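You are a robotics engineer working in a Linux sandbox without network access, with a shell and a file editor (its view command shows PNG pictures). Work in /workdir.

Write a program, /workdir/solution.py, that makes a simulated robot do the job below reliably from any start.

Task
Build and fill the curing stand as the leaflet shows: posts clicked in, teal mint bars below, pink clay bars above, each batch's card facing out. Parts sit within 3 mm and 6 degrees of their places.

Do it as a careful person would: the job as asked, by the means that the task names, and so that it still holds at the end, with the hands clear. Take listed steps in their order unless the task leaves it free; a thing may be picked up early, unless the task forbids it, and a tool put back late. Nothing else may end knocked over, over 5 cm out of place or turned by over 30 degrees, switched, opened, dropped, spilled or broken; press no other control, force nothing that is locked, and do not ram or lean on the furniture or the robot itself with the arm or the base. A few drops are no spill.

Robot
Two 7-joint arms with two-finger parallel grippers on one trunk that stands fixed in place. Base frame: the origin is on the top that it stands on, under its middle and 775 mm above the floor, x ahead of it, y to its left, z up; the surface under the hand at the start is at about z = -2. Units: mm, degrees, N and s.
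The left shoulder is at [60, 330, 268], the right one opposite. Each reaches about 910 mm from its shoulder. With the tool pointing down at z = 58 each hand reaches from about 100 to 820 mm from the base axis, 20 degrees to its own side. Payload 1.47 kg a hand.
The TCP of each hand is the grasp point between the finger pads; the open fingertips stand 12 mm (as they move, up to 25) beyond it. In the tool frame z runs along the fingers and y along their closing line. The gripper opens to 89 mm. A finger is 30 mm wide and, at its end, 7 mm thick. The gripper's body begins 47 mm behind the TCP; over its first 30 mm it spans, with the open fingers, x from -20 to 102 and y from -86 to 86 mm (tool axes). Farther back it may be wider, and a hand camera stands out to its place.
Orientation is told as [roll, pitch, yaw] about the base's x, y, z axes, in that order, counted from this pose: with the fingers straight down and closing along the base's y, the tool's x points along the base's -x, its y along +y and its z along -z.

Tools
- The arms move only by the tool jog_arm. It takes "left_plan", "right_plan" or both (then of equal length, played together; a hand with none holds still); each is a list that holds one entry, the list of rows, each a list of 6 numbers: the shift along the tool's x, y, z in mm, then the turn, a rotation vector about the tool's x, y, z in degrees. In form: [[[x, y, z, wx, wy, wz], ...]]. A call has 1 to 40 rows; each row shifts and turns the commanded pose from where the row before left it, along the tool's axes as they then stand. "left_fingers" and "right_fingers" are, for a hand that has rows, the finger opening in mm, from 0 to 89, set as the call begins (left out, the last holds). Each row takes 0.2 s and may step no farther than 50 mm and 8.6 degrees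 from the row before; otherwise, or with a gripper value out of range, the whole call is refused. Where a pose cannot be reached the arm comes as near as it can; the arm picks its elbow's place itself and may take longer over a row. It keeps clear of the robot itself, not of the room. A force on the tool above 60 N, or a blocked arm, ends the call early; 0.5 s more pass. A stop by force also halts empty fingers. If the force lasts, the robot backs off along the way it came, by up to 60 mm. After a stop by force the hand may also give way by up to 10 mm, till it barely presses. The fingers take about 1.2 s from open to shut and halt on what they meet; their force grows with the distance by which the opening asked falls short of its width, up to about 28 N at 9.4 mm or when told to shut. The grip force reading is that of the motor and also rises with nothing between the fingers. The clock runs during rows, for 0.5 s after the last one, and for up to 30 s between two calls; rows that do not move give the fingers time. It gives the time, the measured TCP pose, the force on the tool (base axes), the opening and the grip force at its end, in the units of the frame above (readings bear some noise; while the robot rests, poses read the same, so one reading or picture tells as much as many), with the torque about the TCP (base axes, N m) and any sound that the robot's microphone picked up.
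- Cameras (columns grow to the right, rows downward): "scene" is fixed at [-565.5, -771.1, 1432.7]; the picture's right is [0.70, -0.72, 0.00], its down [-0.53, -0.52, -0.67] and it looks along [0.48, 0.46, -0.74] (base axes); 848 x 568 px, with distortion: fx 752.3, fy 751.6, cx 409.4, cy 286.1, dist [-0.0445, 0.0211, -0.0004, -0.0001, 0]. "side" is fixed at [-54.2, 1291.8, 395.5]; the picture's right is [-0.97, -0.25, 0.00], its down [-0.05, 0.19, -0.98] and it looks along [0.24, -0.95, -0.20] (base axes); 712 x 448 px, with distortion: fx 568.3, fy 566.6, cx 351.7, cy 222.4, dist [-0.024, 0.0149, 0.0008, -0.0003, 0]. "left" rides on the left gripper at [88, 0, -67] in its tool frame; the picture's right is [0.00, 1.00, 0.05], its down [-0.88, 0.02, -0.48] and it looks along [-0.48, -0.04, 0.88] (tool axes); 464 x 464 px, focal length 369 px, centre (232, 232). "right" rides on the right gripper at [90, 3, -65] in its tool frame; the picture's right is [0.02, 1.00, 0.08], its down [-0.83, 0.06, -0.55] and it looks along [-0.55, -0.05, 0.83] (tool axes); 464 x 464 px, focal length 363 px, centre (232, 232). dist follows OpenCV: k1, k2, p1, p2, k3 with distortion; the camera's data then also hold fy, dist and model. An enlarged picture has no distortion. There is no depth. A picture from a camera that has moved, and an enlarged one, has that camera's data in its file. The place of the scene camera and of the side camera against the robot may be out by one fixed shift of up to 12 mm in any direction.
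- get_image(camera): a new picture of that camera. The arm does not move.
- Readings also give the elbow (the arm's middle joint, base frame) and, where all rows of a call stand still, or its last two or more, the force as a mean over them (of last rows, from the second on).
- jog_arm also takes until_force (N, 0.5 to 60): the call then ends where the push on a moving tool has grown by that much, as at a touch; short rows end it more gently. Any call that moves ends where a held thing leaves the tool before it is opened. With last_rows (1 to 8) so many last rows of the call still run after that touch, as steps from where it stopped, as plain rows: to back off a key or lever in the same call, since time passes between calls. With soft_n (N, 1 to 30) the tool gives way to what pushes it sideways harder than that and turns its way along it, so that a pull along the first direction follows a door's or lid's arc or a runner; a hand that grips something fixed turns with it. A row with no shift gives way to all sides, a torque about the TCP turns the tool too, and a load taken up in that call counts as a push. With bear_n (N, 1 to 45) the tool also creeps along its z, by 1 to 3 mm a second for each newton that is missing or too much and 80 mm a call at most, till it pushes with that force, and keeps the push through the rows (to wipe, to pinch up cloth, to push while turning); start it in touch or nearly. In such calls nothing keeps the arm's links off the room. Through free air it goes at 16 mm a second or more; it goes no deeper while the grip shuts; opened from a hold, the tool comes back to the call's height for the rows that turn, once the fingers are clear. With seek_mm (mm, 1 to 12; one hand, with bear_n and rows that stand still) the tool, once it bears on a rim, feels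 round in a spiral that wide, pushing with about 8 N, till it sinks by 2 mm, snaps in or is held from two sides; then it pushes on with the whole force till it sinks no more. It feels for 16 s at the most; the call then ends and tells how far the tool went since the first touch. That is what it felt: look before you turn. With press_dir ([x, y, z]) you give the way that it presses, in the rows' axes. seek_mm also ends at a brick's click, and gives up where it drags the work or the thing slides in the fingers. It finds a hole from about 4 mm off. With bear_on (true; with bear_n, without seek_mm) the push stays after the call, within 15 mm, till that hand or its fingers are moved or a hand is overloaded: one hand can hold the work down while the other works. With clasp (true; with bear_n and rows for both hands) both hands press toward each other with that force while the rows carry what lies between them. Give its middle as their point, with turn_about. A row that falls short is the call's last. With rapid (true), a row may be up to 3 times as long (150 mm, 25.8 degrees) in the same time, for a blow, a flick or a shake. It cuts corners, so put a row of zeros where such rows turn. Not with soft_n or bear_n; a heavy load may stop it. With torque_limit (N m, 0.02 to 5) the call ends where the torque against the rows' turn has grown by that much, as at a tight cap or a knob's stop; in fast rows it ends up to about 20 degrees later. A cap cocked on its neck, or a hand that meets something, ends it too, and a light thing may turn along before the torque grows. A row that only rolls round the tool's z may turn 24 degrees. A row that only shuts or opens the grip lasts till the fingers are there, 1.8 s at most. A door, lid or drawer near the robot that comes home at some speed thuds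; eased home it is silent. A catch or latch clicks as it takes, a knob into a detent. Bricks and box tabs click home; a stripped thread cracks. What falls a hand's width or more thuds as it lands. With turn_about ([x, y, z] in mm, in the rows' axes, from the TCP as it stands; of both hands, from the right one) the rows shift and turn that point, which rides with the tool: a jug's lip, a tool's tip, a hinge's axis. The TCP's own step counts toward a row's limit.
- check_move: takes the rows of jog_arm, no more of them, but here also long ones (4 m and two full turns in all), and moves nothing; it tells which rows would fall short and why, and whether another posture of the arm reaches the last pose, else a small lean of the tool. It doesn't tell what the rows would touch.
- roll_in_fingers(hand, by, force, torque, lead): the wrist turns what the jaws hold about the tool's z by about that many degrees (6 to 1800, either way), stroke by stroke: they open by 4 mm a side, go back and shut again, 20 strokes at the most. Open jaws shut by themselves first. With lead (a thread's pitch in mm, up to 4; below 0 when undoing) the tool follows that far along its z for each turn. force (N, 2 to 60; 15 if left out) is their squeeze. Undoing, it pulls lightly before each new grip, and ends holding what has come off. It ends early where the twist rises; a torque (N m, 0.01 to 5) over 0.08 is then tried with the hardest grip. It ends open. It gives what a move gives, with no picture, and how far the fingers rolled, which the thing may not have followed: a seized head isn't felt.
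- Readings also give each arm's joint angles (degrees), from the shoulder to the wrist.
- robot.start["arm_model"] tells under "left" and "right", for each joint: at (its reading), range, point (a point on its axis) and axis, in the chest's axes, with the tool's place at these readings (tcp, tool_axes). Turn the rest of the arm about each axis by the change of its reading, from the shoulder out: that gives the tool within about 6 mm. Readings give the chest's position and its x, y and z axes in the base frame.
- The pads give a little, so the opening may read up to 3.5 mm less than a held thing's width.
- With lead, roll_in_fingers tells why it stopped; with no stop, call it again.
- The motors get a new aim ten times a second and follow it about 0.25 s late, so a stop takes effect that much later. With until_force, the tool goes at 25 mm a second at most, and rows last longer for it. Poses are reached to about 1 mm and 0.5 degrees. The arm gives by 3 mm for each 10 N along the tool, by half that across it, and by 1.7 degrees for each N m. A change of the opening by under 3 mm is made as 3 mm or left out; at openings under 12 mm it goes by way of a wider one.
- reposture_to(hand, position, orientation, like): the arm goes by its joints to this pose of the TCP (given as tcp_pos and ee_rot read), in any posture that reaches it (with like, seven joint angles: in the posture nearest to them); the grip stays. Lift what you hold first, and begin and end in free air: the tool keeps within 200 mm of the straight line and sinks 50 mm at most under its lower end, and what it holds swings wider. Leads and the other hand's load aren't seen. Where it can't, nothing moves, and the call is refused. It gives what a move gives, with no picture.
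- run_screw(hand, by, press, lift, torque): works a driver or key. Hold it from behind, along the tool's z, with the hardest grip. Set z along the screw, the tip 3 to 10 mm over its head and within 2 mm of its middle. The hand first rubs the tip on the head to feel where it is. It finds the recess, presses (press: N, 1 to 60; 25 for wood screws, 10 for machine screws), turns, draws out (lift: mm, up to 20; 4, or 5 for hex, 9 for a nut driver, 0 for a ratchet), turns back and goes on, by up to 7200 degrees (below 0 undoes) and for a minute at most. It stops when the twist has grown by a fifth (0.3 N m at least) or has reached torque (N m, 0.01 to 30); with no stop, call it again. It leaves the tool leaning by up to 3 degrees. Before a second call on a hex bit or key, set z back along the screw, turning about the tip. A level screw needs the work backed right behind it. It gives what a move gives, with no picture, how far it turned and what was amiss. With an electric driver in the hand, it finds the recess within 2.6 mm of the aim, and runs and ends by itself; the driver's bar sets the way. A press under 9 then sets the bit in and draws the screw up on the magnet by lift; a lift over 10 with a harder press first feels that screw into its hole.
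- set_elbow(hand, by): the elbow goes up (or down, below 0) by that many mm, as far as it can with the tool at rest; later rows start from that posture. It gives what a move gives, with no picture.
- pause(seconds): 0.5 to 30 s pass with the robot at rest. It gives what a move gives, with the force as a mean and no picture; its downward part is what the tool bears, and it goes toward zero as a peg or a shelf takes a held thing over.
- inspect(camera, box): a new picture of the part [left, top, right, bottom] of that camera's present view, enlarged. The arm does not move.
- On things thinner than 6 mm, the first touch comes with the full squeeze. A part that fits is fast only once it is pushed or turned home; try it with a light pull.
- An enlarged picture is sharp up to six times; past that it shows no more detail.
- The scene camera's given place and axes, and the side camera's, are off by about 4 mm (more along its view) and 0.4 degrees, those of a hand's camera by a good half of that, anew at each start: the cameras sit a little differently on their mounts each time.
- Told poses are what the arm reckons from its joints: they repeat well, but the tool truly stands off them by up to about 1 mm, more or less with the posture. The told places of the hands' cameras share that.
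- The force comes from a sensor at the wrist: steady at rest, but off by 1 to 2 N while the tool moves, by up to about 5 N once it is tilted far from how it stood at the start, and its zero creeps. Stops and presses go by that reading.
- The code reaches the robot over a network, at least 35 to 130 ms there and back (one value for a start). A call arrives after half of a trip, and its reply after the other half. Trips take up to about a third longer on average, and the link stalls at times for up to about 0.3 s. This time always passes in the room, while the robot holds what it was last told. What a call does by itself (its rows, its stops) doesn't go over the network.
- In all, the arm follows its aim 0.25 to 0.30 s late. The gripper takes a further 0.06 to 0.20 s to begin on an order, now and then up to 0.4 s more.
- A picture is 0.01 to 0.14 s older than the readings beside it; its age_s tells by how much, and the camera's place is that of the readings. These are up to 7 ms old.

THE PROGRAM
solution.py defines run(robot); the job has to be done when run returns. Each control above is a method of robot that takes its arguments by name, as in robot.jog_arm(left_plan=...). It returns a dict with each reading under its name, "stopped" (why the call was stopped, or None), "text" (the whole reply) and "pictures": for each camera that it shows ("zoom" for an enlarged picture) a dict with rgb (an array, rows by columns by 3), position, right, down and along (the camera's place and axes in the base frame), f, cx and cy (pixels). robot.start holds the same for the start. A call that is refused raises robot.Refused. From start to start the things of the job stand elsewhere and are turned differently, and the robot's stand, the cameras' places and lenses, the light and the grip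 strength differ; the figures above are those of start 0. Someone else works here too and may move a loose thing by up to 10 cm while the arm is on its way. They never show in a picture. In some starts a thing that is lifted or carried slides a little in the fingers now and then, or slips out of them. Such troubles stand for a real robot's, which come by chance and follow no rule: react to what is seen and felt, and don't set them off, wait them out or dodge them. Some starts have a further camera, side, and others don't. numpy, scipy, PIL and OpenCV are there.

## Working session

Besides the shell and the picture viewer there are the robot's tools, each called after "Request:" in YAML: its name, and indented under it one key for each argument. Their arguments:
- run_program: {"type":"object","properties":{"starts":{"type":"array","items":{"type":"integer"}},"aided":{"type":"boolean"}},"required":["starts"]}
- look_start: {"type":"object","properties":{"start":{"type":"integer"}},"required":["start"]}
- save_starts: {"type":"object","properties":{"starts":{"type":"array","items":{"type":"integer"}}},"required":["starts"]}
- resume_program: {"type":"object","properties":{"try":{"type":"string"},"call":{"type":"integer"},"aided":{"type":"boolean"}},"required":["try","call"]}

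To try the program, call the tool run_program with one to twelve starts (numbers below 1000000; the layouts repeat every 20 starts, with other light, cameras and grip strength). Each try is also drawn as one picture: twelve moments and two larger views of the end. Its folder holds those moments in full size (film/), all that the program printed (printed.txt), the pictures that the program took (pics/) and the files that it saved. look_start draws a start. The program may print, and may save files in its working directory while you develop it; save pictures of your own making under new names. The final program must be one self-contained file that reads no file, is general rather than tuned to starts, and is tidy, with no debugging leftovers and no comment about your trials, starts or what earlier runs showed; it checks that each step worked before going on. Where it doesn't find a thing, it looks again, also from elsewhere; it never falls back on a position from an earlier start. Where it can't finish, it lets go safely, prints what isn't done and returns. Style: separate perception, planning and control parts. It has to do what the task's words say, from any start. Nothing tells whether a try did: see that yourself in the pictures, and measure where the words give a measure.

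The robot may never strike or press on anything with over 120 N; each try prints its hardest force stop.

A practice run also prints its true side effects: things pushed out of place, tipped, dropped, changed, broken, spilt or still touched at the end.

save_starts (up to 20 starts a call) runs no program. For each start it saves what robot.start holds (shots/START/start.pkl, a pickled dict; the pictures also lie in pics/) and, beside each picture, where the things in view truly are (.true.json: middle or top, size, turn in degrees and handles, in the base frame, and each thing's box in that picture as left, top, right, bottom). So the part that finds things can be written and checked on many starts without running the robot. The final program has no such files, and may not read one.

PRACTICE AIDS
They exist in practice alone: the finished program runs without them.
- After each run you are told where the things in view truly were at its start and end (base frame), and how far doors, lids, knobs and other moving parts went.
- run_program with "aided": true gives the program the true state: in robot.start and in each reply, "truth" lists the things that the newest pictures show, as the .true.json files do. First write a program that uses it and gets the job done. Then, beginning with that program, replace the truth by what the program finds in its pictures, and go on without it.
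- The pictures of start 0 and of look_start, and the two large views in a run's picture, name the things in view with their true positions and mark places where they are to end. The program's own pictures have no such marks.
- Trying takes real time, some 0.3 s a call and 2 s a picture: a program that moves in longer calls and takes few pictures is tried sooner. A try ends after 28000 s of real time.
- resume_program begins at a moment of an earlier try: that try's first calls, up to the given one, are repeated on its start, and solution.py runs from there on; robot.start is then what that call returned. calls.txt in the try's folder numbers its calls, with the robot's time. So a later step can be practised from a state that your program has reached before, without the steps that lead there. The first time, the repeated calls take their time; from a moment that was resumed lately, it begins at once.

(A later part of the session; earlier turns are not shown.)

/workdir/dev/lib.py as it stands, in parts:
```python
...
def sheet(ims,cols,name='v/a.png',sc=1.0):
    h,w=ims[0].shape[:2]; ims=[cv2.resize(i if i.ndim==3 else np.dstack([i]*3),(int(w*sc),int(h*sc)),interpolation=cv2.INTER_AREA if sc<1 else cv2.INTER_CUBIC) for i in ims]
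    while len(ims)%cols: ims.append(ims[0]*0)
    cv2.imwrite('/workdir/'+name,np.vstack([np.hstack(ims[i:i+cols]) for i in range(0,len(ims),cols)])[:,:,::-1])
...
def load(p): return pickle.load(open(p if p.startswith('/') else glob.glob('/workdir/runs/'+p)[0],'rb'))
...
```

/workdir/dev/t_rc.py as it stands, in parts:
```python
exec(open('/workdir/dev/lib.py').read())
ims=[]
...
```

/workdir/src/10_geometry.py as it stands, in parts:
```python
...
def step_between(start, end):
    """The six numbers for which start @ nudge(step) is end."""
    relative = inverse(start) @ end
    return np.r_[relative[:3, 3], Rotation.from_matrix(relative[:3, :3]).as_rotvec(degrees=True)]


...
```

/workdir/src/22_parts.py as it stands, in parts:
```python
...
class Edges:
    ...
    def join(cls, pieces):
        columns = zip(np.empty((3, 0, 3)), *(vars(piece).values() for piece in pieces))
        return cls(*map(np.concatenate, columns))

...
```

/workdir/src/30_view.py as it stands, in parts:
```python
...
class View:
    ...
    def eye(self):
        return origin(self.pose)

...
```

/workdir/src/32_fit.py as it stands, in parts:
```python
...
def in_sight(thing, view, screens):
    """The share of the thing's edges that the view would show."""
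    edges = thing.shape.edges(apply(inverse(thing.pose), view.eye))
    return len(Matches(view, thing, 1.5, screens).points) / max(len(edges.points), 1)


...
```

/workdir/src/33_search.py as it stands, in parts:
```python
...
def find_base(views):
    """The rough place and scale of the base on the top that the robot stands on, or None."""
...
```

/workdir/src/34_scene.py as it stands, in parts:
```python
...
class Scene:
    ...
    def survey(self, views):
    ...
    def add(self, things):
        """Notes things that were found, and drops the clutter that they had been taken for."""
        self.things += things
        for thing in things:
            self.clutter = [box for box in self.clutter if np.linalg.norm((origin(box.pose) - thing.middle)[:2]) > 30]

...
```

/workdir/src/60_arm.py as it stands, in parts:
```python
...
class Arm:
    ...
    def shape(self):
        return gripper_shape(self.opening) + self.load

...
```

```bash
cd /workdir && cat src/60_arm.py; ls runs/041_start205/pics/*.png | wc -l; ls runs/040_start205/pics/*.png | wc -l
```

```text
# ======================================================================================
# Control: arms and cameras
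# ======================================================================================

class Trouble(Exception):
    """A step did not work out; the job looks again and goes on."""


class Slip(Exception):
    """A held thing has left the fingers."""


class Rig:
    """The robot and its latest readings."""

    def __init__(self, robot):
        self.robot = robot
        self.readings, self.clicked = dict(robot.start), False
        self.arms = [Arm(self, hand) for hand in HANDS]

    def call(self, control, **arguments):
        reply = getattr(self.robot, control)(**arguments)
        self.readings.update(reply)
        self.clicked |= any(line.startswith("heard") and ("snap" in line or "click" in line)
                            for line in reply["text"].splitlines())
        return reply

    def arm(self, hand):
        return self.arms[HANDS.index(hand)]

    def other(self, arm):
        return self.arms[1 - self.arms.index(arm)]

    def balls(self, looking=None):
        """Balls that cover the robot, but for the hand that looks."""
        bodies = [arm.chain.body(arm.joints)[:len(ARM_BALLS) if arm is looking else None] for arm in self.arms]
        return np.concatenate(bodies + [MAST_BALLS])


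class Arm:
    """One arm with its gripper and camera."""
    STILL = [0.0] * 6

    def __init__(self, rig, hand):
        self.rig, self.hand = rig, hand
        start = rig.robot.start
        self.chain = Chain(start["arm_model"][hand], np.array(start["chest position"]))
        picture = rig.robot.get_image(camera=hand)["pictures"][hand]
        self.mount = Mount(inverse(self.pose) @ camera_pose(picture))
        self.focal, self.centre = picture["f"], np.array([picture["cx"], picture["cy"]])
        self.picture_size = np.array(picture["rgb"].shape[1::-1])
        self.aim, self.load, self.least_opening = self.pose, [], 0.0
        self.shunned, self.visited = [], []

    def reading(self, name):
        return np.array(self.rig.readings[f"{self.hand}_{name}"], float)

    @property
    def pose(self):
        pose = shift(*self.reading("tcp_pos"))
        pose[:3, :3] = Rotation.from_euler("xyz", self.reading("ee_rot"), degrees=True).as_matrix()
        return pose @ TOOL_DOWN

    @property
    def joints(self):
        return self.reading("joint angles")

    @property
    def opening(self):
        return float(self.reading("width"))

    @property
    def force(self):
        return self.reading("force")

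    @property
    def shape(self):
        return gripper_shape(self.opening) + self.load

    def call(self, control, **arguments):
        """Gives the robot an order for this arm, and notices if its load is gone afterwards."""
        reply = self.rig.call(control, **arguments)
        if self.load and ("left the tool" in (reply["stopped"] or "") or self.opening < self.least_opening):
            self.aim, self.load = self.pose, []
            raise Slip
        return reply

    def jog(self, rows, opening=None, **options):
        """Plays the rows, in several calls if need be, and returns the last reply."""
        if opening is not None:
            options[f"{self.hand}_fingers"] = float(np.clip(opening, 0, FULL_OPENING))
        for first in range(0, len(rows), 40):
            options[f"{self.hand}_plan"] = [np.array(rows[first:first + 40], float).tolist()]
            reply = self.call("jog_arm", **options)
            if reply["stopped"]:
                break
        start = self.aim
        for row in rows:
            self.aim = self.aim @ nudge(row)
        if reply["stopped"]:
            way = origin(self.aim) - origin(start)
            self.aim = blend(start, self.aim, (origin(self.pose) - origin(start)) @ way / (way @ way + 1e-6))
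        give = 1.5 if reply["stopped"] else 6.0 + np.linalg.norm(self.force)
        if "bear_n" in options or "soft_n" in options or not self.is_at(self.aim, give):
            self.aim = self.pose
        return reply

    def is_at(self, pose, within):
        return abs(step_between(pose, self.pose)).max() < within

    def rows_through(self, poses, stride=25.0, swing=7.0):
        """Rows from the commanded pose through the given ones, none longer than stride and swing."""
        rows = []
        for start, end in zip([self.aim] + poses, poses):
            step = step_between(start, end)
            count = 1 + int(max(np.linalg.norm(step[:3]) / stride, np.linalg.norm(step[3:]) / swing))
            marks = [blend(start, end, share) for share in np.linspace(0, 1, count + 1)]
            rows += [step_between(a, b) for a, b in zip(marks, marks[1:])]
        return rows

    def slide(self, pose, opening=None, stride=25.0, swing=7.0, rest=0, **options):
        """Moves straight to a pose and stands still for some rows."""
        return self.jog(self.rows_through([pose], stride, swing) + [self.STILL] * rest, opening, **options)

    def touch(self, pose):
        """Comes down to a pose and tells whether the fingertips met something there."""
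        self.slide(raised(pose, 25), stride=12, rest=1)
        return bool(self.slide(raised(pose, -10), stride=1.5, until_force=3)["stopped"])

    def back_off(self, distance, gently):
        """Rises away from a grip, slowly over the first part of the way."""
        rows = self.rows_through([backed_off(self.aim, gently)], 7)
        return self.jog(rows + self.rows_through([backed_off(self.aim, distance - gently)]) + [self.STILL])

    def trim(self, pose, points, within):
        """Shifts sideways until the points that ride on the tool are where the pose puts them."""
        for _ in range(6):
            error = (apply(self.pose, points) - apply(pose, points)).mean(0) * [1, 1, 0]
            if np.linalg.norm(error) < within:
                break
            aim = shift(*-0.5 * error) @ self.aim
            self.jog(self.rows_through([raised(aim, 1.5), aim]))

    def set_fingers(self, opening):
        return self.jog([self.STILL] * 2, opening)

    def reposture(self, joints):
        """Goes to a posture by the joints. Returns the reply, or None if the robot declines."""
        pose = self.chain.tool(joints)[0]
        angles = Rotation.from_matrix((pose @ TOOL_DOWN)[:3, :3]).as_euler("xyz", degrees=True)
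        try:
            reply = self.call("reposture_to", hand=self.hand, position=origin(pose).tolist(),
                              orientation=angles.tolist(), like=joints.tolist())
        except self.rig.robot.Refused:
            return None
        self.aim = pose if not reply["stopped"] and self.is_at(pose, 6.0) else self.pose
        return reply

    def follow(self, poses):
        """Leads the tool through the poses if the robot says that it can, and tells whether it arrived."""
        rows = self.rows_through(list(poses))[:40]
        if "fall short" not in self.rig.robot.check_move(**{f"{self.hand}_plan": [np.array(rows).tolist()]})["text"]:
            self.jog(rows)
        return self.is_at(poses[-1], 4.0)

    def picture(self, points=None):
        """A picture from the hand, enlarged around the given points if there are any."""
        if points is None:
            return self.rig.robot.get_image(camera=self.hand)["pictures"][self.hand]
        local = apply(inverse(self.pose @ self.mount.pose), points)
        pixels = local[:, :2] / np.maximum(local[:, 2:], 10) * self.focal + self.centre
        low, high = np.clip([pixels.min(0), pixels.max(0)], 0, self.picture_size)
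        half = np.clip((high - low).max() / 2, self.picture_size.min() / 11, self.picture_size.min() / 2)
        middle = np.clip((low + high) / 2, half, self.picture_size - half)
        box = [int(edge) for edge in np.r_[middle - half, middle + half]]
        return self.rig.robot.inspect(camera=self.hand, box=box)["pictures"]["zoom"]

    def view(self, points=None):
        return View(self.picture(points), self.rig.balls(self), self.mount, self.opening)

    def fingertip_views(self):
        """Enlarged pictures of each fingertip at two openings, each with the fingers that it shows."""
        pairs = []
        for opening in (30.0, FULL_OPENING):
            self.set_fingers(opening)
            for side in (1, -1):
                tip = [0, side * (opening / 2 + 3), fingertip_depth(opening) - 8]
                view = View(self.picture(apply(self.pose, tip + 20 * BALL_POINTS)), [], self.mount)
                pairs.append((view, Thing("fingers", Fingertips(self.opening), "", view.tool)))
        return pairs


86
67
```

```bash
cd /workdir && cat > dev/t_205.py <<'E'
exec(open('/workdir/dev/lib.py').read())
import json
run=sys.argv[1]
fs=sorted(glob.glob(f'/workdir/runs/{run}/pics/*.png'))
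ims=[];
for f in fs:
    n=os.path.basename(f)
    if int(n[:3])>=5 and int(n[:3])<112:
        im=cv2.imread(f)[:,:,::-1].copy(); im=cv2.resize(im,(464,464)); cv2.putText(im,n[:-4],(5,40),0,1.4,(255,255,0),3); ims.append(im)
sheet(ims,8,sc=.45)
print(len(ims))
E
python3 dev/t_205.py 041_start205; head -30 runs/041_start205/calls.txt | cut -c1-200; head -20 runs/041_start205/printed.txt | cut -c1-250
```

```text
40
1 0.1 s get_image
2 0.2 s get_image
3 1.8 s reposture_to
4 2.9 s jog_arm
5 3.0 s get_image
6 4.8 s jog_arm
7 4.9 s inspect
8 5.0 s inspect
9 7.0 s jog_arm
10 7.1 s inspect
11 7.2 s inspect
12 9.2 s jog_arm
13 9.3 s inspect
14 9.4 s inspect
15 11.2 s jog_arm
16 11.3 s inspect
17 11.4 s inspect
18 15.2 s reposture_to
19 17.9 s reposture_to
20 19.9 s reposture_to
21 21.0 s jog_arm
22 21.1 s get_image
23 22.8 s reposture_to
24 23.9 s jog_arm
25 23.9 s get_image
26 25.6 s reposture_to
27 26.7 s jog_arm
28 26.8 s get_image
29 28.2 s reposture_to
30 29.2 s jog_arm
   TROUBLE 172 the base could not be measured
Stopping: the base could not be measured.
Not done: 6 x mint bar, 1 x mint card, 4 x post, 1 x upper shelf, 6 x clay bar, 1 x clay card.
TILTS [('upper shelf', 0), ('mint soap bar', 0), ('mint card', 0), ('clay soap bar', 0), ('clay card', 0), ('shelf post', 0)]
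END t 202.1 real 216 cpu 9 ['448156']
                                                                                                                                                                                                                                                          
```

View /workdir/v/a.png

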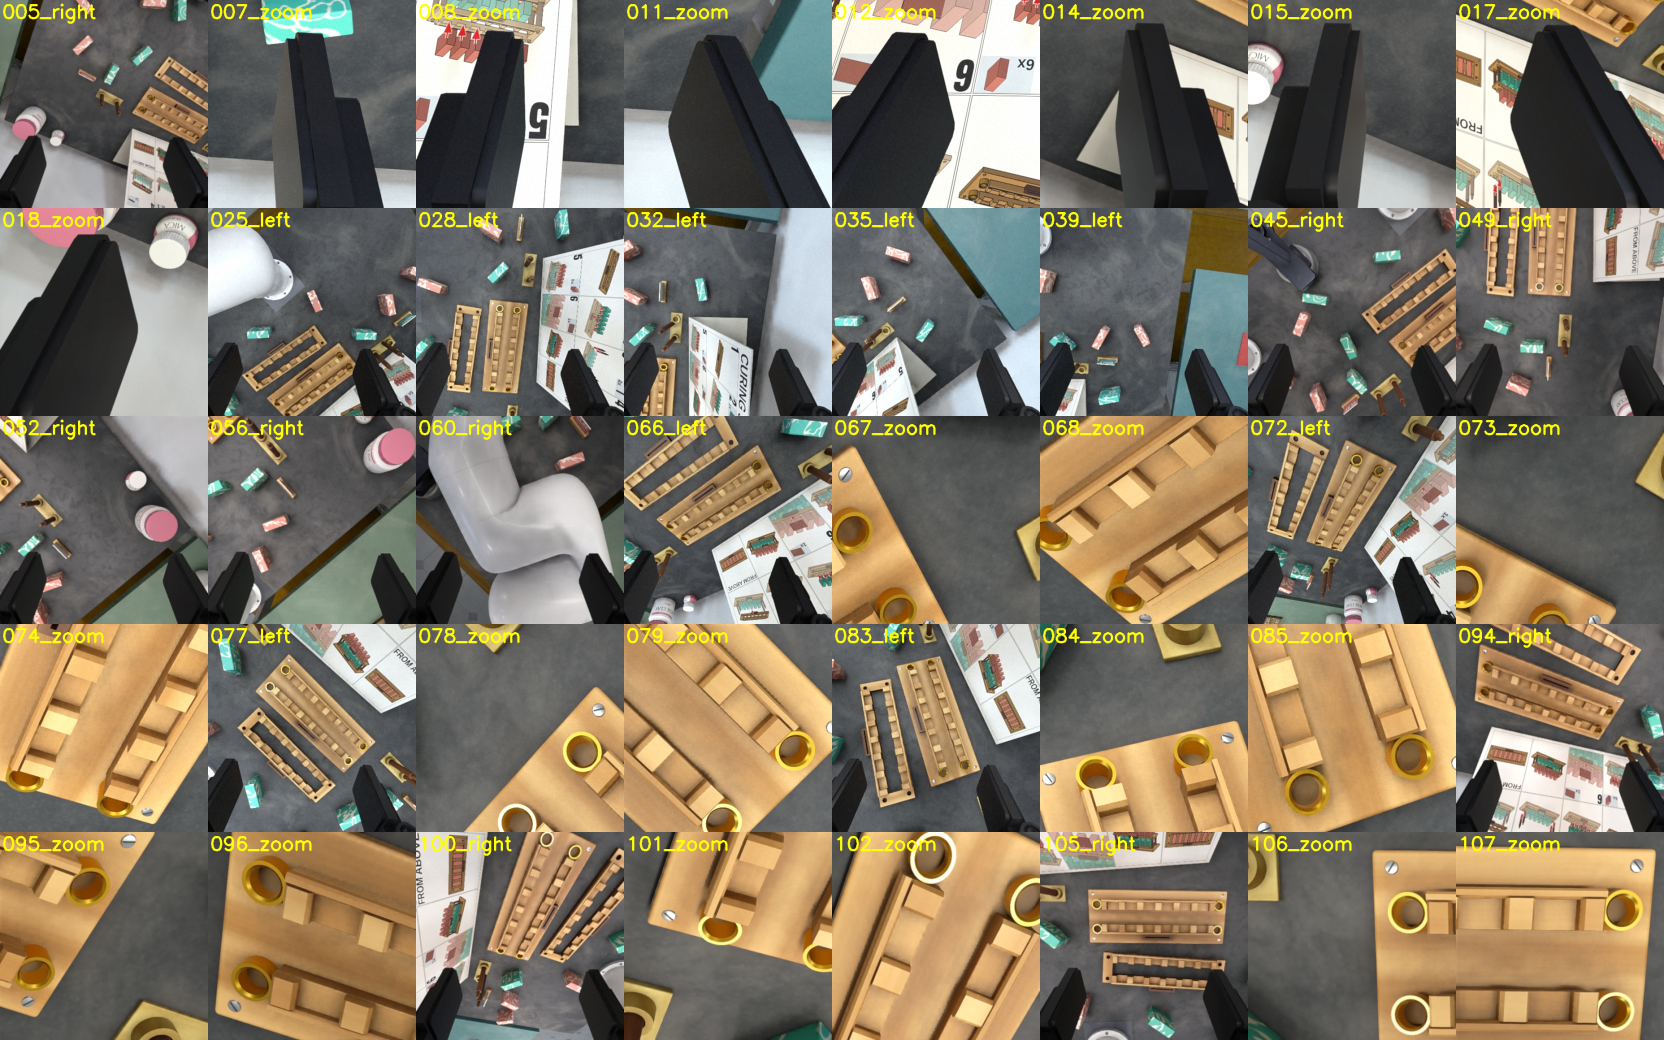

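```bash
cd /workdir && cat > dev/t_base.py <<'E'
exec(open('/workdir/dev/lib.py').read())
seen=set()
for p in sorted(glob.glob('/workdir/runs/*/survey.pkl'))[::-1]:
    s=int(p.split('start')[1].split('/')[0])
    if s in seen or len(seen)>=44: continue
    seen.add(s)
    if len(seen)%2!=int(sys.argv[1]): continue
    S,V,_=load(p)
    for v in V: v.mount.correction=np.eye(4)
    out=[]
    for views in (V[:2],V[:4],V[:12],V):
        t=time.process_time(); b=find_base(views)
        out.append('None' if b is None else '%s %.2f %.1fs'%(step_between(S.base.pose,b.pose)[[0,1,5]].round(),b.shape.scale[0]-S.scale[0],time.process_time()-t))
    print(p.split('/')[-2],len(V),[round(in_sight(S.base,v,[]),2) for v in V[:2]],' | '.join(out),flush=True)
E
(python3 dev/t_base.py 0 > /tmp/b0 2>&1 &) ; python3 dev/t_base.py 1; sleep 5; cat /tmp/b0; cat src/21_chain.py | sed -n 1,85p | grep -n "def body" -A14; grep -n "ARM_BALLS\|MAST_BALLS" -A3 src/20_robot_model.py
```

```text
041_start219 19 [0.67, 1.0] [ 1.  1. -0.] 0.03 2.0s | [-2.  1. -0.] 0.03 2.0s | [-2.  1. -0.] 0.03 2.3s | [-2.  1. -0.] 0.03 2.5s
041_start214 19 [1.0, 0.97] [-3.  2.  1.] 0.03 2.0s | [0. 2. 1.] 0.03 1.9s | [-3.  2.  1.] 0.03 2.0s | [-3.  2.  1.] 0.03 2.2s
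041_start204 19 [1.0, 0.82] [-2.  4. -2.] 0.04 1.1s | [1. 2. 1.] 0.04 1.2s | [ 1.  2. -2.] 0.04 1.4s | [ 1.  2. -2.] 0.04 1.4s
041_start201 19 [0.99, 0.84] [ 2.  3. -1.] 0.03 2.1s | [ 2.  3. -1.] 0.03 2.0s | [-4. -0. -1.] 0.03 2.4s | [-1.  0. -1.] -0.01 2.4s
040_start213 18 [0.98, 1.0] [ 2.  0. -1.] 0.01 1.7s | [ 4. -2. -1.] 0.01 1.7s | [-2.  0. -1.] 0.01 2.4s | [-2.  0. -1.] 0.01 2.2s
040_start210 18 [0.93, 0.99] [0. 3. 0.] 0.02 2.0s | [3. 3. 0.] 0.02 2.1s | [ 3. -0.  0.] 0.02 1.6s | [-0.  0.  0.] 0.02 2.3s
040_start203 19 [0.85, 1.0] [ 0. -2.  1.] 0.03 1.8s | [ 0. -2.  1.] 0.03 1.7s | [ 0. -2.  1.] 0.03 1.9s | [0. 1. 1.] 0.03 2.0s
038_start59 19 [0.63, 1.0] [-7.  1. -0.] -0.01 1.8s | [-7.  1. -0.] -0.01 1.9s | [ 2. -0. -0.] 0.03 2.1s | [ 2. -0. -0.] 0.03 2.3s
038_start53 18 [0.95, 1.0] [-2. -1. -1.] 0.01 1.9s | [-0.  1. -1.] 0.01 2.1s | [-0.  1. -1.] 0.01 2.2s | [ 2. -1. -1.] 0.01 2.3s
038_start50 18 [0.73, 0.99] [-0.  2.  0.] 0.02 2.4s | [6. 1. 0.] 0.02 2.3s | [3. 2. 0.] 0.02 2.6s | [3. 2. 0.] 0.02 2.9s
038_start47 18 [1.0, 0.99] [ 1. -3. -1.] 0.02 1.9s | None | [-2. -3. -1.] 0.02 1.5s | [ 1.  0. -1.] 0.02 2.2s
037_start117 19 [1.0, 0.98] [ 4.  2. -1.] 0.03 2.2s | [ 4. -1. -1.] 0.03 1.9s | [-2. -1. -1.] 0.03 2.1s | [-2. -1. -1.] 0.03 2.4s
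037_start111 19 [1.0, 0.74] [ 2.  2. -0.] 0.00 2.1s | [-1.  2. -0.] 0.04 2.2s | [-1. -1. -0.] 0.04 2.3s | [ 2. -1. -0.] 0.00 2.4s
037_start106 19 [1.0, 0.91] [ 2.  2. -0.] -0.01 1.2s | [ 2.  2. -0.] -0.01 1.3s | [-1.  2. -0.] -0.01 1.6s | [-1. -1. -0.] -0.01 1.8s
037_start102 18 [0.98, 0.99] [ 3. -1. -1.] 0.01 1.9s | [ 0.  2. -1.] 0.01 1.9s | [-3. -1. -1.] 0.01 2.1s | [ 0. -1. -1.] 0.01 2.3s
025_start9 19 [0.75, 1.0] [ 1.  2. -2.] 0.01 2.7s | [ 1. -1.  1.] 0.01 2.6s | [-2.  2. -2.] 0.01 2.8s | [ 1. -1.  1.] 0.01 2.8s
025_start3 19 [0.93, 1.0] [-3. -2.  1.] 0.03 1.8s | [ 0. -2.  1.] 0.03 1.6s | [ 3. -2.  1.] 0.03 1.9s | [-3. -2.  1.] 0.03 2.0s
025_start16 17 [0.89, 1.0] [1. 0. 0.] 0.03 2.3s | [3. 2. 0.] 0.03 2.4s | [1. 0. 0.] 0.03 2.6s | [1. 0. 0.] 0.03 2.7s
025_start0 19 [0.99, 0.99] [ 3.  3. -0.] 0.00 1.3s | [-0. -0. -0.] 0.00 1.3s | [-0. -0. -0.] 0.00 1.7s | [-0. -0. -0.] 0.00 1.7s
024_start29 19 [0.63, 1.0] [-2.  1. -2.] 0.01 2.5s | [ 1.  1. -2.] 0.01 2.4s | [-2.  1.  1.] 0.01 2.8s | [ 1. -2.  1.] 0.01 2.9s
024_start25 19 [1.0, 0.78] [-0.  1. -1.] 0.02 1.4s | [ 3.  2. -1.] 0.02 1.5s | [-0.  1. -1.] 0.02 1.5s | [-0. -2. -1.] 0.02 1.7s
024_start21 19 [0.99, 0.99] [-1.  1.  2.] -0.01 1.9s | [ 2.  1. -1.] 0.03 2.1s | [-1.  1. -1.] -0.01 2.3s | [ 2.  1. -1.] -0.01 2.4s
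041_start218 19 [0.81, 1.0] [ 2.  5. -0.] 0.02 2.3s | [ 2.  2. -0.] 0.02 2.3s | [-2. -1. -0.] 0.02 2.7s | [-2. -1. -0.] 0.02 2.6s
041_start209 19 [0.84, 1.0] [0. 0. 1.] 0.01 2.2s | [0. 0. 1.] 0.01 2.1s | [ 3. -0.  1.] 0.01 2.3s | [0. 0. 1.] 0.01 2.6s
041_start202 32 [0.99, 0.91] [ 0.  2. -1.] 0.01 2.1s | [ 0. -1. -1.] 0.01 1.9s | [ 0. -1. -1.] 0.01 2.6s | [ 0.  2. -1.] 0.01 2.7s
040_start216 17 [0.96, 1.0] [3. 3. 0.] 0.03 2.2s | [ 5. -4.  0.] 0.03 2.0s | [ 3. -2.  0.] 0.03 2.2s | [-1. -2.  0.] 0.03 2.5s
040_start212 19 [0.98, 1.0] [-5.  4.  0.] 0.01 1.6s | [1. 2. 0.] 0.01 1.6s | [1. 2. 0.] 0.01 1.8s | [-1. -1.  0.] 0.01 2.0s
040_start207 18 [1.0, 0.99] [-1. -3. -1.] 0.02 2.1s | [-0.  3. -1.] 0.02 2.2s | [-3.  3. -1.] 0.02 2.2s | [-1.  0. -1.] 0.02 2.4s
040_start200 19 [0.99, 0.98] [ 0.  2. -0.] 0.04 1.3s | [ 3.  2. -0.] 0.04 1.4s | [ 0.  2. -0.] -0.00 1.5s | [ 0. -1. -0.] 0.04 1.7s
038_start58 19 [0.81, 1.0] [-1.  3. -0.] 0.02 2.0s | [-1.  3. -0.] 0.02 2.1s | [-4.  3. -0.] 0.02 2.3s | [ 1. -1. -0.] 0.02 2.5s
038_start52 19 [0.99, 1.0] [-0.  1.  0.] 0.00 1.6s | [-0.  1.  0.] 0.00 1.7s | [-0.  1.  0.] 0.00 1.9s | [ 0. -2.  0.] 0.00 2.0s
038_start49 19 [0.8, 1.0] [ 1.  4. -2.] 0.01 2.4s | [1. 1. 1.] 0.01 2.5s | [ 1. -2.  1.] 0.01 2.8s | [ 1. -2.  1.] 0.01 2.8s
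038_start43 19 [0.87, 1.0] [-3. -2.  1.] 0.03 1.7s | [-6. -1.  1.] -0.01 1.8s | [-3.  1.  1.] 0.03 1.9s | [-0. -2.  1.] 0.03 2.0s
037_start115 19 [1.0, 0.99] [-1.  1. -0.] 0.03 1.9s | [-1. -2. -0.] 0.03 2.0s | [ 2. -2. -0.] 0.03 2.2s | [-1.  1. -0.] 0.03 2.3s
037_start108 18 [1.0, 0.99] [-2.  0. -0.] 0.02 2.4s | [-2. -3. -0.] 0.02 2.4s | [ 1.  0. -0.] 0.02 2.6s | [-2.  0. -0.] 0.02 2.7s
037_start104 19 [1.0, 0.86] [-1.  4.  1.] 0.03 1.1s | [-1.  1. -2.] 0.03 1.2s | [-1.  1. -2.] 0.03 1.5s | [-4.  0. -2.] 0.03 1.5s
037_start101 19 [0.99, 0.98] [-1. -2. -1.] 0.03 2.1s | [ 1.  1. -1.] -0.01 2.3s | [-2.  1. -1.] 0.03 2.4s | [-2.  1. -1.] -0.01 2.7s
025_start5 19 [1.0, 0.97] [ 0. -1. -1.] 0.02 1.6s | [ 0.  2. -1.] 0.02 1.6s | [ 0.  2. -1.] 0.02 1.9s | [-3.  1. -1.] 0.02 1.8s
025_start18 19 [0.76, 1.0] [ 1.  3. -0.] 0.02 2.0s | [ 1. -0. -0.] 0.02 2.0s | [-2.  0. -0.] 0.02 2.1s | [ 1. -0. -0.] 0.02 2.4s
025_start13 18 [0.94, 1.0] [ 4.  2. -1.] 0.01 2.0s | [ 4.  2. -1.] 0.01 1.9s | [-1.  2. -1.] 0.01 2.3s | [ 1. -0. -1.] 0.01 2.3s
024_start33 18 [0.93, 1.0] [ 5.  1. -1.] 0.01 1.9s | [ 5.  1. -1.] 0.01 1.8s | [ 3. -1. -1.] 0.01 2.5s | [-1.  3. -1.] 0.01 2.3s
024_start28 18 [0.99, 0.98] [ 3.  1. -0.] 0.02 2.2s | [-0.  1. -0.] 0.02 2.3s | [-0.  1. -0.] 0.02 2.3s | [-0. -2. -0.] 0.02 2.3s
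024_start24 19 [1.0, 0.94] [-1. -0. -2.] 0.03 1.0s | [ 2. -0. -2.] 0.03 1.1s | [-1. -0.  1.] -0.01 1.2s | [ 2. -0. -2.] 0.03 1.5s
024_start20 19 [0.99, 0.95] [ 2.  2. -0.] 0.04 1.3s | [ 2.  2. -0.] 0.04 1.3s | [-1. -1. -0.] 0.00 1.7s | [ 2. -1. -0.] 0.00 1.6s
42:    def body(self, joints):
43-        """Centre and radius of each ball that covers the arm and its hand in one posture."""
44-        hand = apply(self.tool(joints)[0], HAND_BALLS[:, :3])
45-        return np.r_[np.c_[self.balls(joints)[0], ARM_BALLS[:, 4]], np.c_[hand, HAND_BALLS[:, 3]]]
46-
47-    def solve(self, pose, seeds, keep_elbow=False, rounds=25):
48-        """The postures nearest to the seeds that give the pose, and which of them do."""
49-        joints = np.array(np.atleast_2d(seeds), float)
50-        for _ in range(rounds):
51-            axes, ends = self.frames(joints)
52-            twist = pose[:3, :3] @ (axes[:, 6] * [-1, -1, 1]).transpose(0, 2, 1)
53-            error = np.c_[(origin(pose) - ends[:, 6]) / 1000, Rotation.from_matrix(twist).as_rotvec()]
54-            reached = abs(error).max(1) < 3e-4
55-            if reached.all():
56-                break
9:ARM_BALLS = np.array([
10-    (0, 0, 0, -235, 48), (0, 0, 0, -190, 47), (0, 0, 0, -145, 47), (0, 0, 0, -100, 48),
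11-    (0, 0, 18, -55, 50), (0, 0, -18, -55, 50), (0, 0, 40, 0, 50), (0, 0, -40, 0, 50),
12-    (1, 0, 22, 60, 48), (1, 0, -22, 60, 48), (1, 0, 0, 120, 52), (1, 0, 0, 170, 48),
--
20:MAST_BALLS = np.array([(-22, 0, 25, 58), (-22, 0, 75, 58), (-95, 0, 110, 45), (-150, 0, 110, 40)]
21-                      + [(-25 - 0.2 * (z - 100), 0, z, 32) for z in range(130, 900, 45)]
22-                      + [(-130, y, 900, 90) for y in (-50, 50)], float)
23-
```

```bash
cd /workdir && python3 dev/t_205.py 041_start202; head -8 runs/041_start202/printed.txt | cut -c1-250; grep -h SCENE runs/0{24,25,37,38,40,41}_*/printed.txt | cut -c1-170 | tail -32; git -C /workdir status 2>/dev/null | head -2; diff -rq src src_bak6
```

```text
70
  searched 32 None False missing {}
  searched 32 None True missing {}
SCENE [1.012, 1.012, 1.095] [495.   39.1   7.3] [array([ 0.6,  0.2, -3.1,  0. ,  0. , -0.2]), array([ 4. , -0.4,  2.7,  0.1,  0. , -0. ])] 1 real 249
TAKE mint bar right [ 639. -334.   22.] w25 slant 0 cost 1.2 call 171 t 189.8 real 250
   fit1 approach mint bar 1 0.94 [-0.3 -1.7  0.9  0.1 -0.1 -0. ] err [ 1.5 -1.3  0.2] tilt 0
   close mint bar 0.95 needed 0.82 
X DROP mint bar [-13.9  -4.7  40. ] 185
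   TROUBLE 189 the mint bar slipped out of the fingers
SCENE [1.026, 1.026, 1.073] [444.9  25.5   6.7] [array([ 0.5,  1.8,  1.2, -0. , -0.1, -0.1]), array([ 1.2,  2.4, -2.5,  0. ,  0. ,  0.1])] 6 real 203
SCENE [1.012, 1.012, 1.087] [494.9  39.1   7.6] [array([-1.7, -0.3,  1.8, -0.1,  0.2,  0.2]), array([ 0.2,  1. ,  6.5,  0.2,  0.3, -0.1])] 6 real 194
SCENE [0.867, 0.867, 0.97] [400.2 152.3  11.8] [array([ 1.4,  1.9, -2.8,  0.1, -0.1,  0.2]), array([ 1.9, -1.5,  2.1,  0.2, -0. ,  0.1])] 6 real 202
SCENE [0.906, 0.906, 1.018] [380.6  65.5   5.6] [array([ 1.4, -1. ,  0.4, -0.1, -0. , -0.1]), array([-1.1, -2. ,  3.5,  0.2, -0.1, -0.1])] 6 real 194
SCENE [1.044, 1.044, 0.987] [448.7  18.7   3.9] [array([-1. ,  1.5,  0.1, -0.1, -0.1,  0.1]), array([-2.1,  0.6,  2.3,  0.2,  0.1, -0.1])] 6 real 246
SCENE [1.02, 1.02, 1.135] [458.8 188.    9.1] [array([-0.7, -0.7,  0.7,  0. ,  0.2,  0.2]), array([ 0.6,  0.5,  1. ,  0.3, -0.2,  0.4])] 7 real 230
SCENE [0.988, 0.988, 1.065] [480.8   4.8  10.4] [array([-1.7, -1.9,  0.8, -0.4,  0.1, -0.2]), array([ 0.9, -2.2,  0.7,  0.1, -0. , -0.4])] 6 real 220
SCENE [0.987, 0.987, 1.117] [482.9 103.1   8.2] [array([ 0.9, -0.3,  0.1,  0.1, -0.1,  0. ]), array([ 1.8,  0.3,  0.3, -0.1,  0.2, -0.1])] 6 real 198
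SCENE [0.953, 0.953, 0.989] [ 471.9 -176.9    4.6] [array([-2.5, -1.6, -2.7,  0.2, -0.2, -0. ]), array([ 0.8,  0.6,  0.6,  0.2, -0.3, -0.1])] 2 real 204
SCENE [0.995, 0.995, 0.997] [502.7  43.   12.6] [array([ 2.6,  0.5,  2.5, -0. ,  0.2,  0. ]), array([ 2.7, -1.1, -2.4, -0. , -0.1,  0.2])] 1 real 259
SCENE [1.049, 1.049, 1.051] [ 516.4 -128.     7.1] [array([-0.4, -1.6,  1.7, -0.1,  0.1, -0. ]), array([ 1.3, -2.5,  0.9, -0.1,  0.1, -0. ])] 1 real 232
SCENE [1.038, 1.038, 1.047] [501.    5.6  13.6] [array([-0.2, -1.1, -1.1, -0.1,  0.3,  0.2]), array([ 0.7, -0.6,  2.9, -0.1,  0. ,  0.2])] 3 real 214
SCENE [0.935, 0.935, 0.994] [436.  -72.2   7.5] [array([-0.4, -1.7,  0.4, -0.1, -0. , -0.3]), array([ 0.8, -1.8, -2.5,  0.1, -0. , -0. ])] 2 real 213
SCENE [0.969, 0.969, 1.113] [457.4 -16.2  10.8] [array([ 1. , -0.4,  0.5,  0.2,  0.1,  0.2]), array([ 0.4, -0.2, -0.1, -0.2, -0.1,  0.2])] 1 real 228
SCENE [1.003, 1.003, 1.019] [494.5 -64.5  11.3] [array([ 2. , -3.1, -6.1, -0.1, -0.2,  0.2]), array([ 2. , -2.2,  1.2, -0.2, -0.1, -0.2])] 2 real 257
SCENE [0.986, 0.986, 1.076] [ 499.9 -199.1    8.2] [array([ 1. , -2.1,  1.2, -0.1, -0. ,  0.3]), array([-2.5,  2.2, -2.2,  0.4, -0.3,  0.1])] 2 real 231
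SCENE [0.901, 0.901, 1.029] [389.9  51.3  11.4] [array([ 0.7, -0.5,  2.6,  0.1,  0.2, -0. ]), array([ 0.8,  0.4,  1.9,  0. , -0.1, -0.2])] 2 real 330
SCENE [0.954, 0.954, 0.993] [ 472.2 -176.7    3.4] [array([-1.1, -0.3, -1.4, -0.2,  0.2, -0. ]), array([ 2.6, -1.2,  4.2,  0. , -0.1,  0.1])] 2 real 305
SCENE [1.001, 1.001, 0.997] [502.9  41.5  10. ] [array([-1.4,  0.5, -3.4,  0. ,  0.4,  0.1]), array([ 1.2, -0.2,  2. , -0.2, -0.1, -0. ])] 3 real 302
SCENE [1.038, 1.038, 1.049] [499.8   5.8  12.8] [array([-0.9, -0.8, -1. ,  0. ,  0.2, -0.2]), array([ 1.6,  1.9,  0.7,  0. ,  0. , -0.1])] 3 real 312
SCENE [0.935, 0.935, 0.996] [435.2 -70.4   7.4] [array([ 0.1, -0.4, -2.3,  0.1,  0.1,  0. ]), array([-0.2, -1.1, -2.9,  0.2,  0.1,  0.1])] 1 real 333
SCENE [0.969, 0.969, 1.11] [456.4 -16.8  11.5] [array([ 1.6, -0.5,  1.8,  0.1,  0.1, -0. ]), array([0.4, 0.2, 1.2, 0.1, 0.1, 0. ])] 1 real 325
SCENE [0.988, 0.988, 0.982] [407.8 141.4  11.9] [array([ 0.5, -0.9,  0.2, -0. , -0. ,  0.1]), array([ 2.6, -0.8, -1.5, -0.1, -0.1, -0.3])] 2 real 318
SCENE [1.033, 1.033, 1.036] [483.9 -68.4   9.5] [array([ 3.1,  1.5, -1.1, -0. ,  0.1, -0.1]), array([ 0.9, -3.1,  1.6,  0.1,  0.1, -0.1])] 6 real 361
SCENE [1.002, 1.002, 1.02] [494.8 -64.7  12.1] [array([ 0.8,  0.7,  1.5, -0. , -0.1,  0.1]), array([ 1.5, -2.5,  0. ,  0. ,  0.1,  0. ])] 3 real 324
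SCENE [1.028, 1.028, 1.082] [446.   26.5   5.8] [array([-2.1, -2. , -3. ,  0.1, -0.2,  0.3]), array([ 1.2,  0.3,  2.3,  0.3,  0.3, -0.3])] 2 real 180
SCENE [1.012, 1.012, 1.095] [495.   39.1   7.3] [array([ 0.6,  0.2, -3.1,  0. ,  0. , -0.2]), array([ 4. , -0.4,  2.7,  0.1,  0. , -0. ])] 1 real 249
SCENE [0.864, 0.864, 0.965] [399.4 151.3  12.4] [array([ 0.7, -2.9,  3.1, -0.2, -0.2,  0. ]), array([ 2.6, -2.3, -1.1,  0. , -0.1, -0. ])] 2 real 186
SCENE [1.052, 1.052, 1.048] [ 517.8 -128.9    7.1] [array([-2.7, -0.3, -1.1, -0.1,  0.4,  0.1]), array([-0. ,  1. ,  1.7, -0. , -0. , -0.1])] 3 real 149
SCENE [0.988, 0.988, 0.982] [407.8 141.4  11.7] [array([ 0.5, -0.9,  0.2, -0. , -0. ,  0.2]), array([ 2.8, -0.7, -1.5, -0.1, -0.2, -0.3])] 2 real 175
SCENE [1.002, 1.002, 1.02] [494.9 -64.7  12. ] [array([ 0.9,  0.7,  1.6, -0.1, -0.1,  0.1]), array([ 1.5, -2.5,  0.2,  0.1,  0. ,  0.1])] 3 real 187
SCENE [0.987, 0.987, 1.081] [ 499.1 -200.     7.2] [array([-0.8, -1.1,  1.9,  0.1, -0. , -0. ]), array([-1.8, -0.2,  1.9,  0.1,  0.2, -0.2])] 3 real 179
Files src/22_parts.py and src_bak6/22_parts.py differ
Files src/31_colours.py and src_bak6/31_colours.py differ
Files src/33_search.py and src_bak6/33_search.py differ
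Files src/34_scene.py and src_bak6/34_scene.py differ
Only in src_bak6: 40_seats.py
Files src/50_space.py and src_bak6/50_space.py differ
Files src/52_transfer.py and src_bak6/52_transfer.py differ
Files src/70_job.py and src_bak6/70_job.py differ
```

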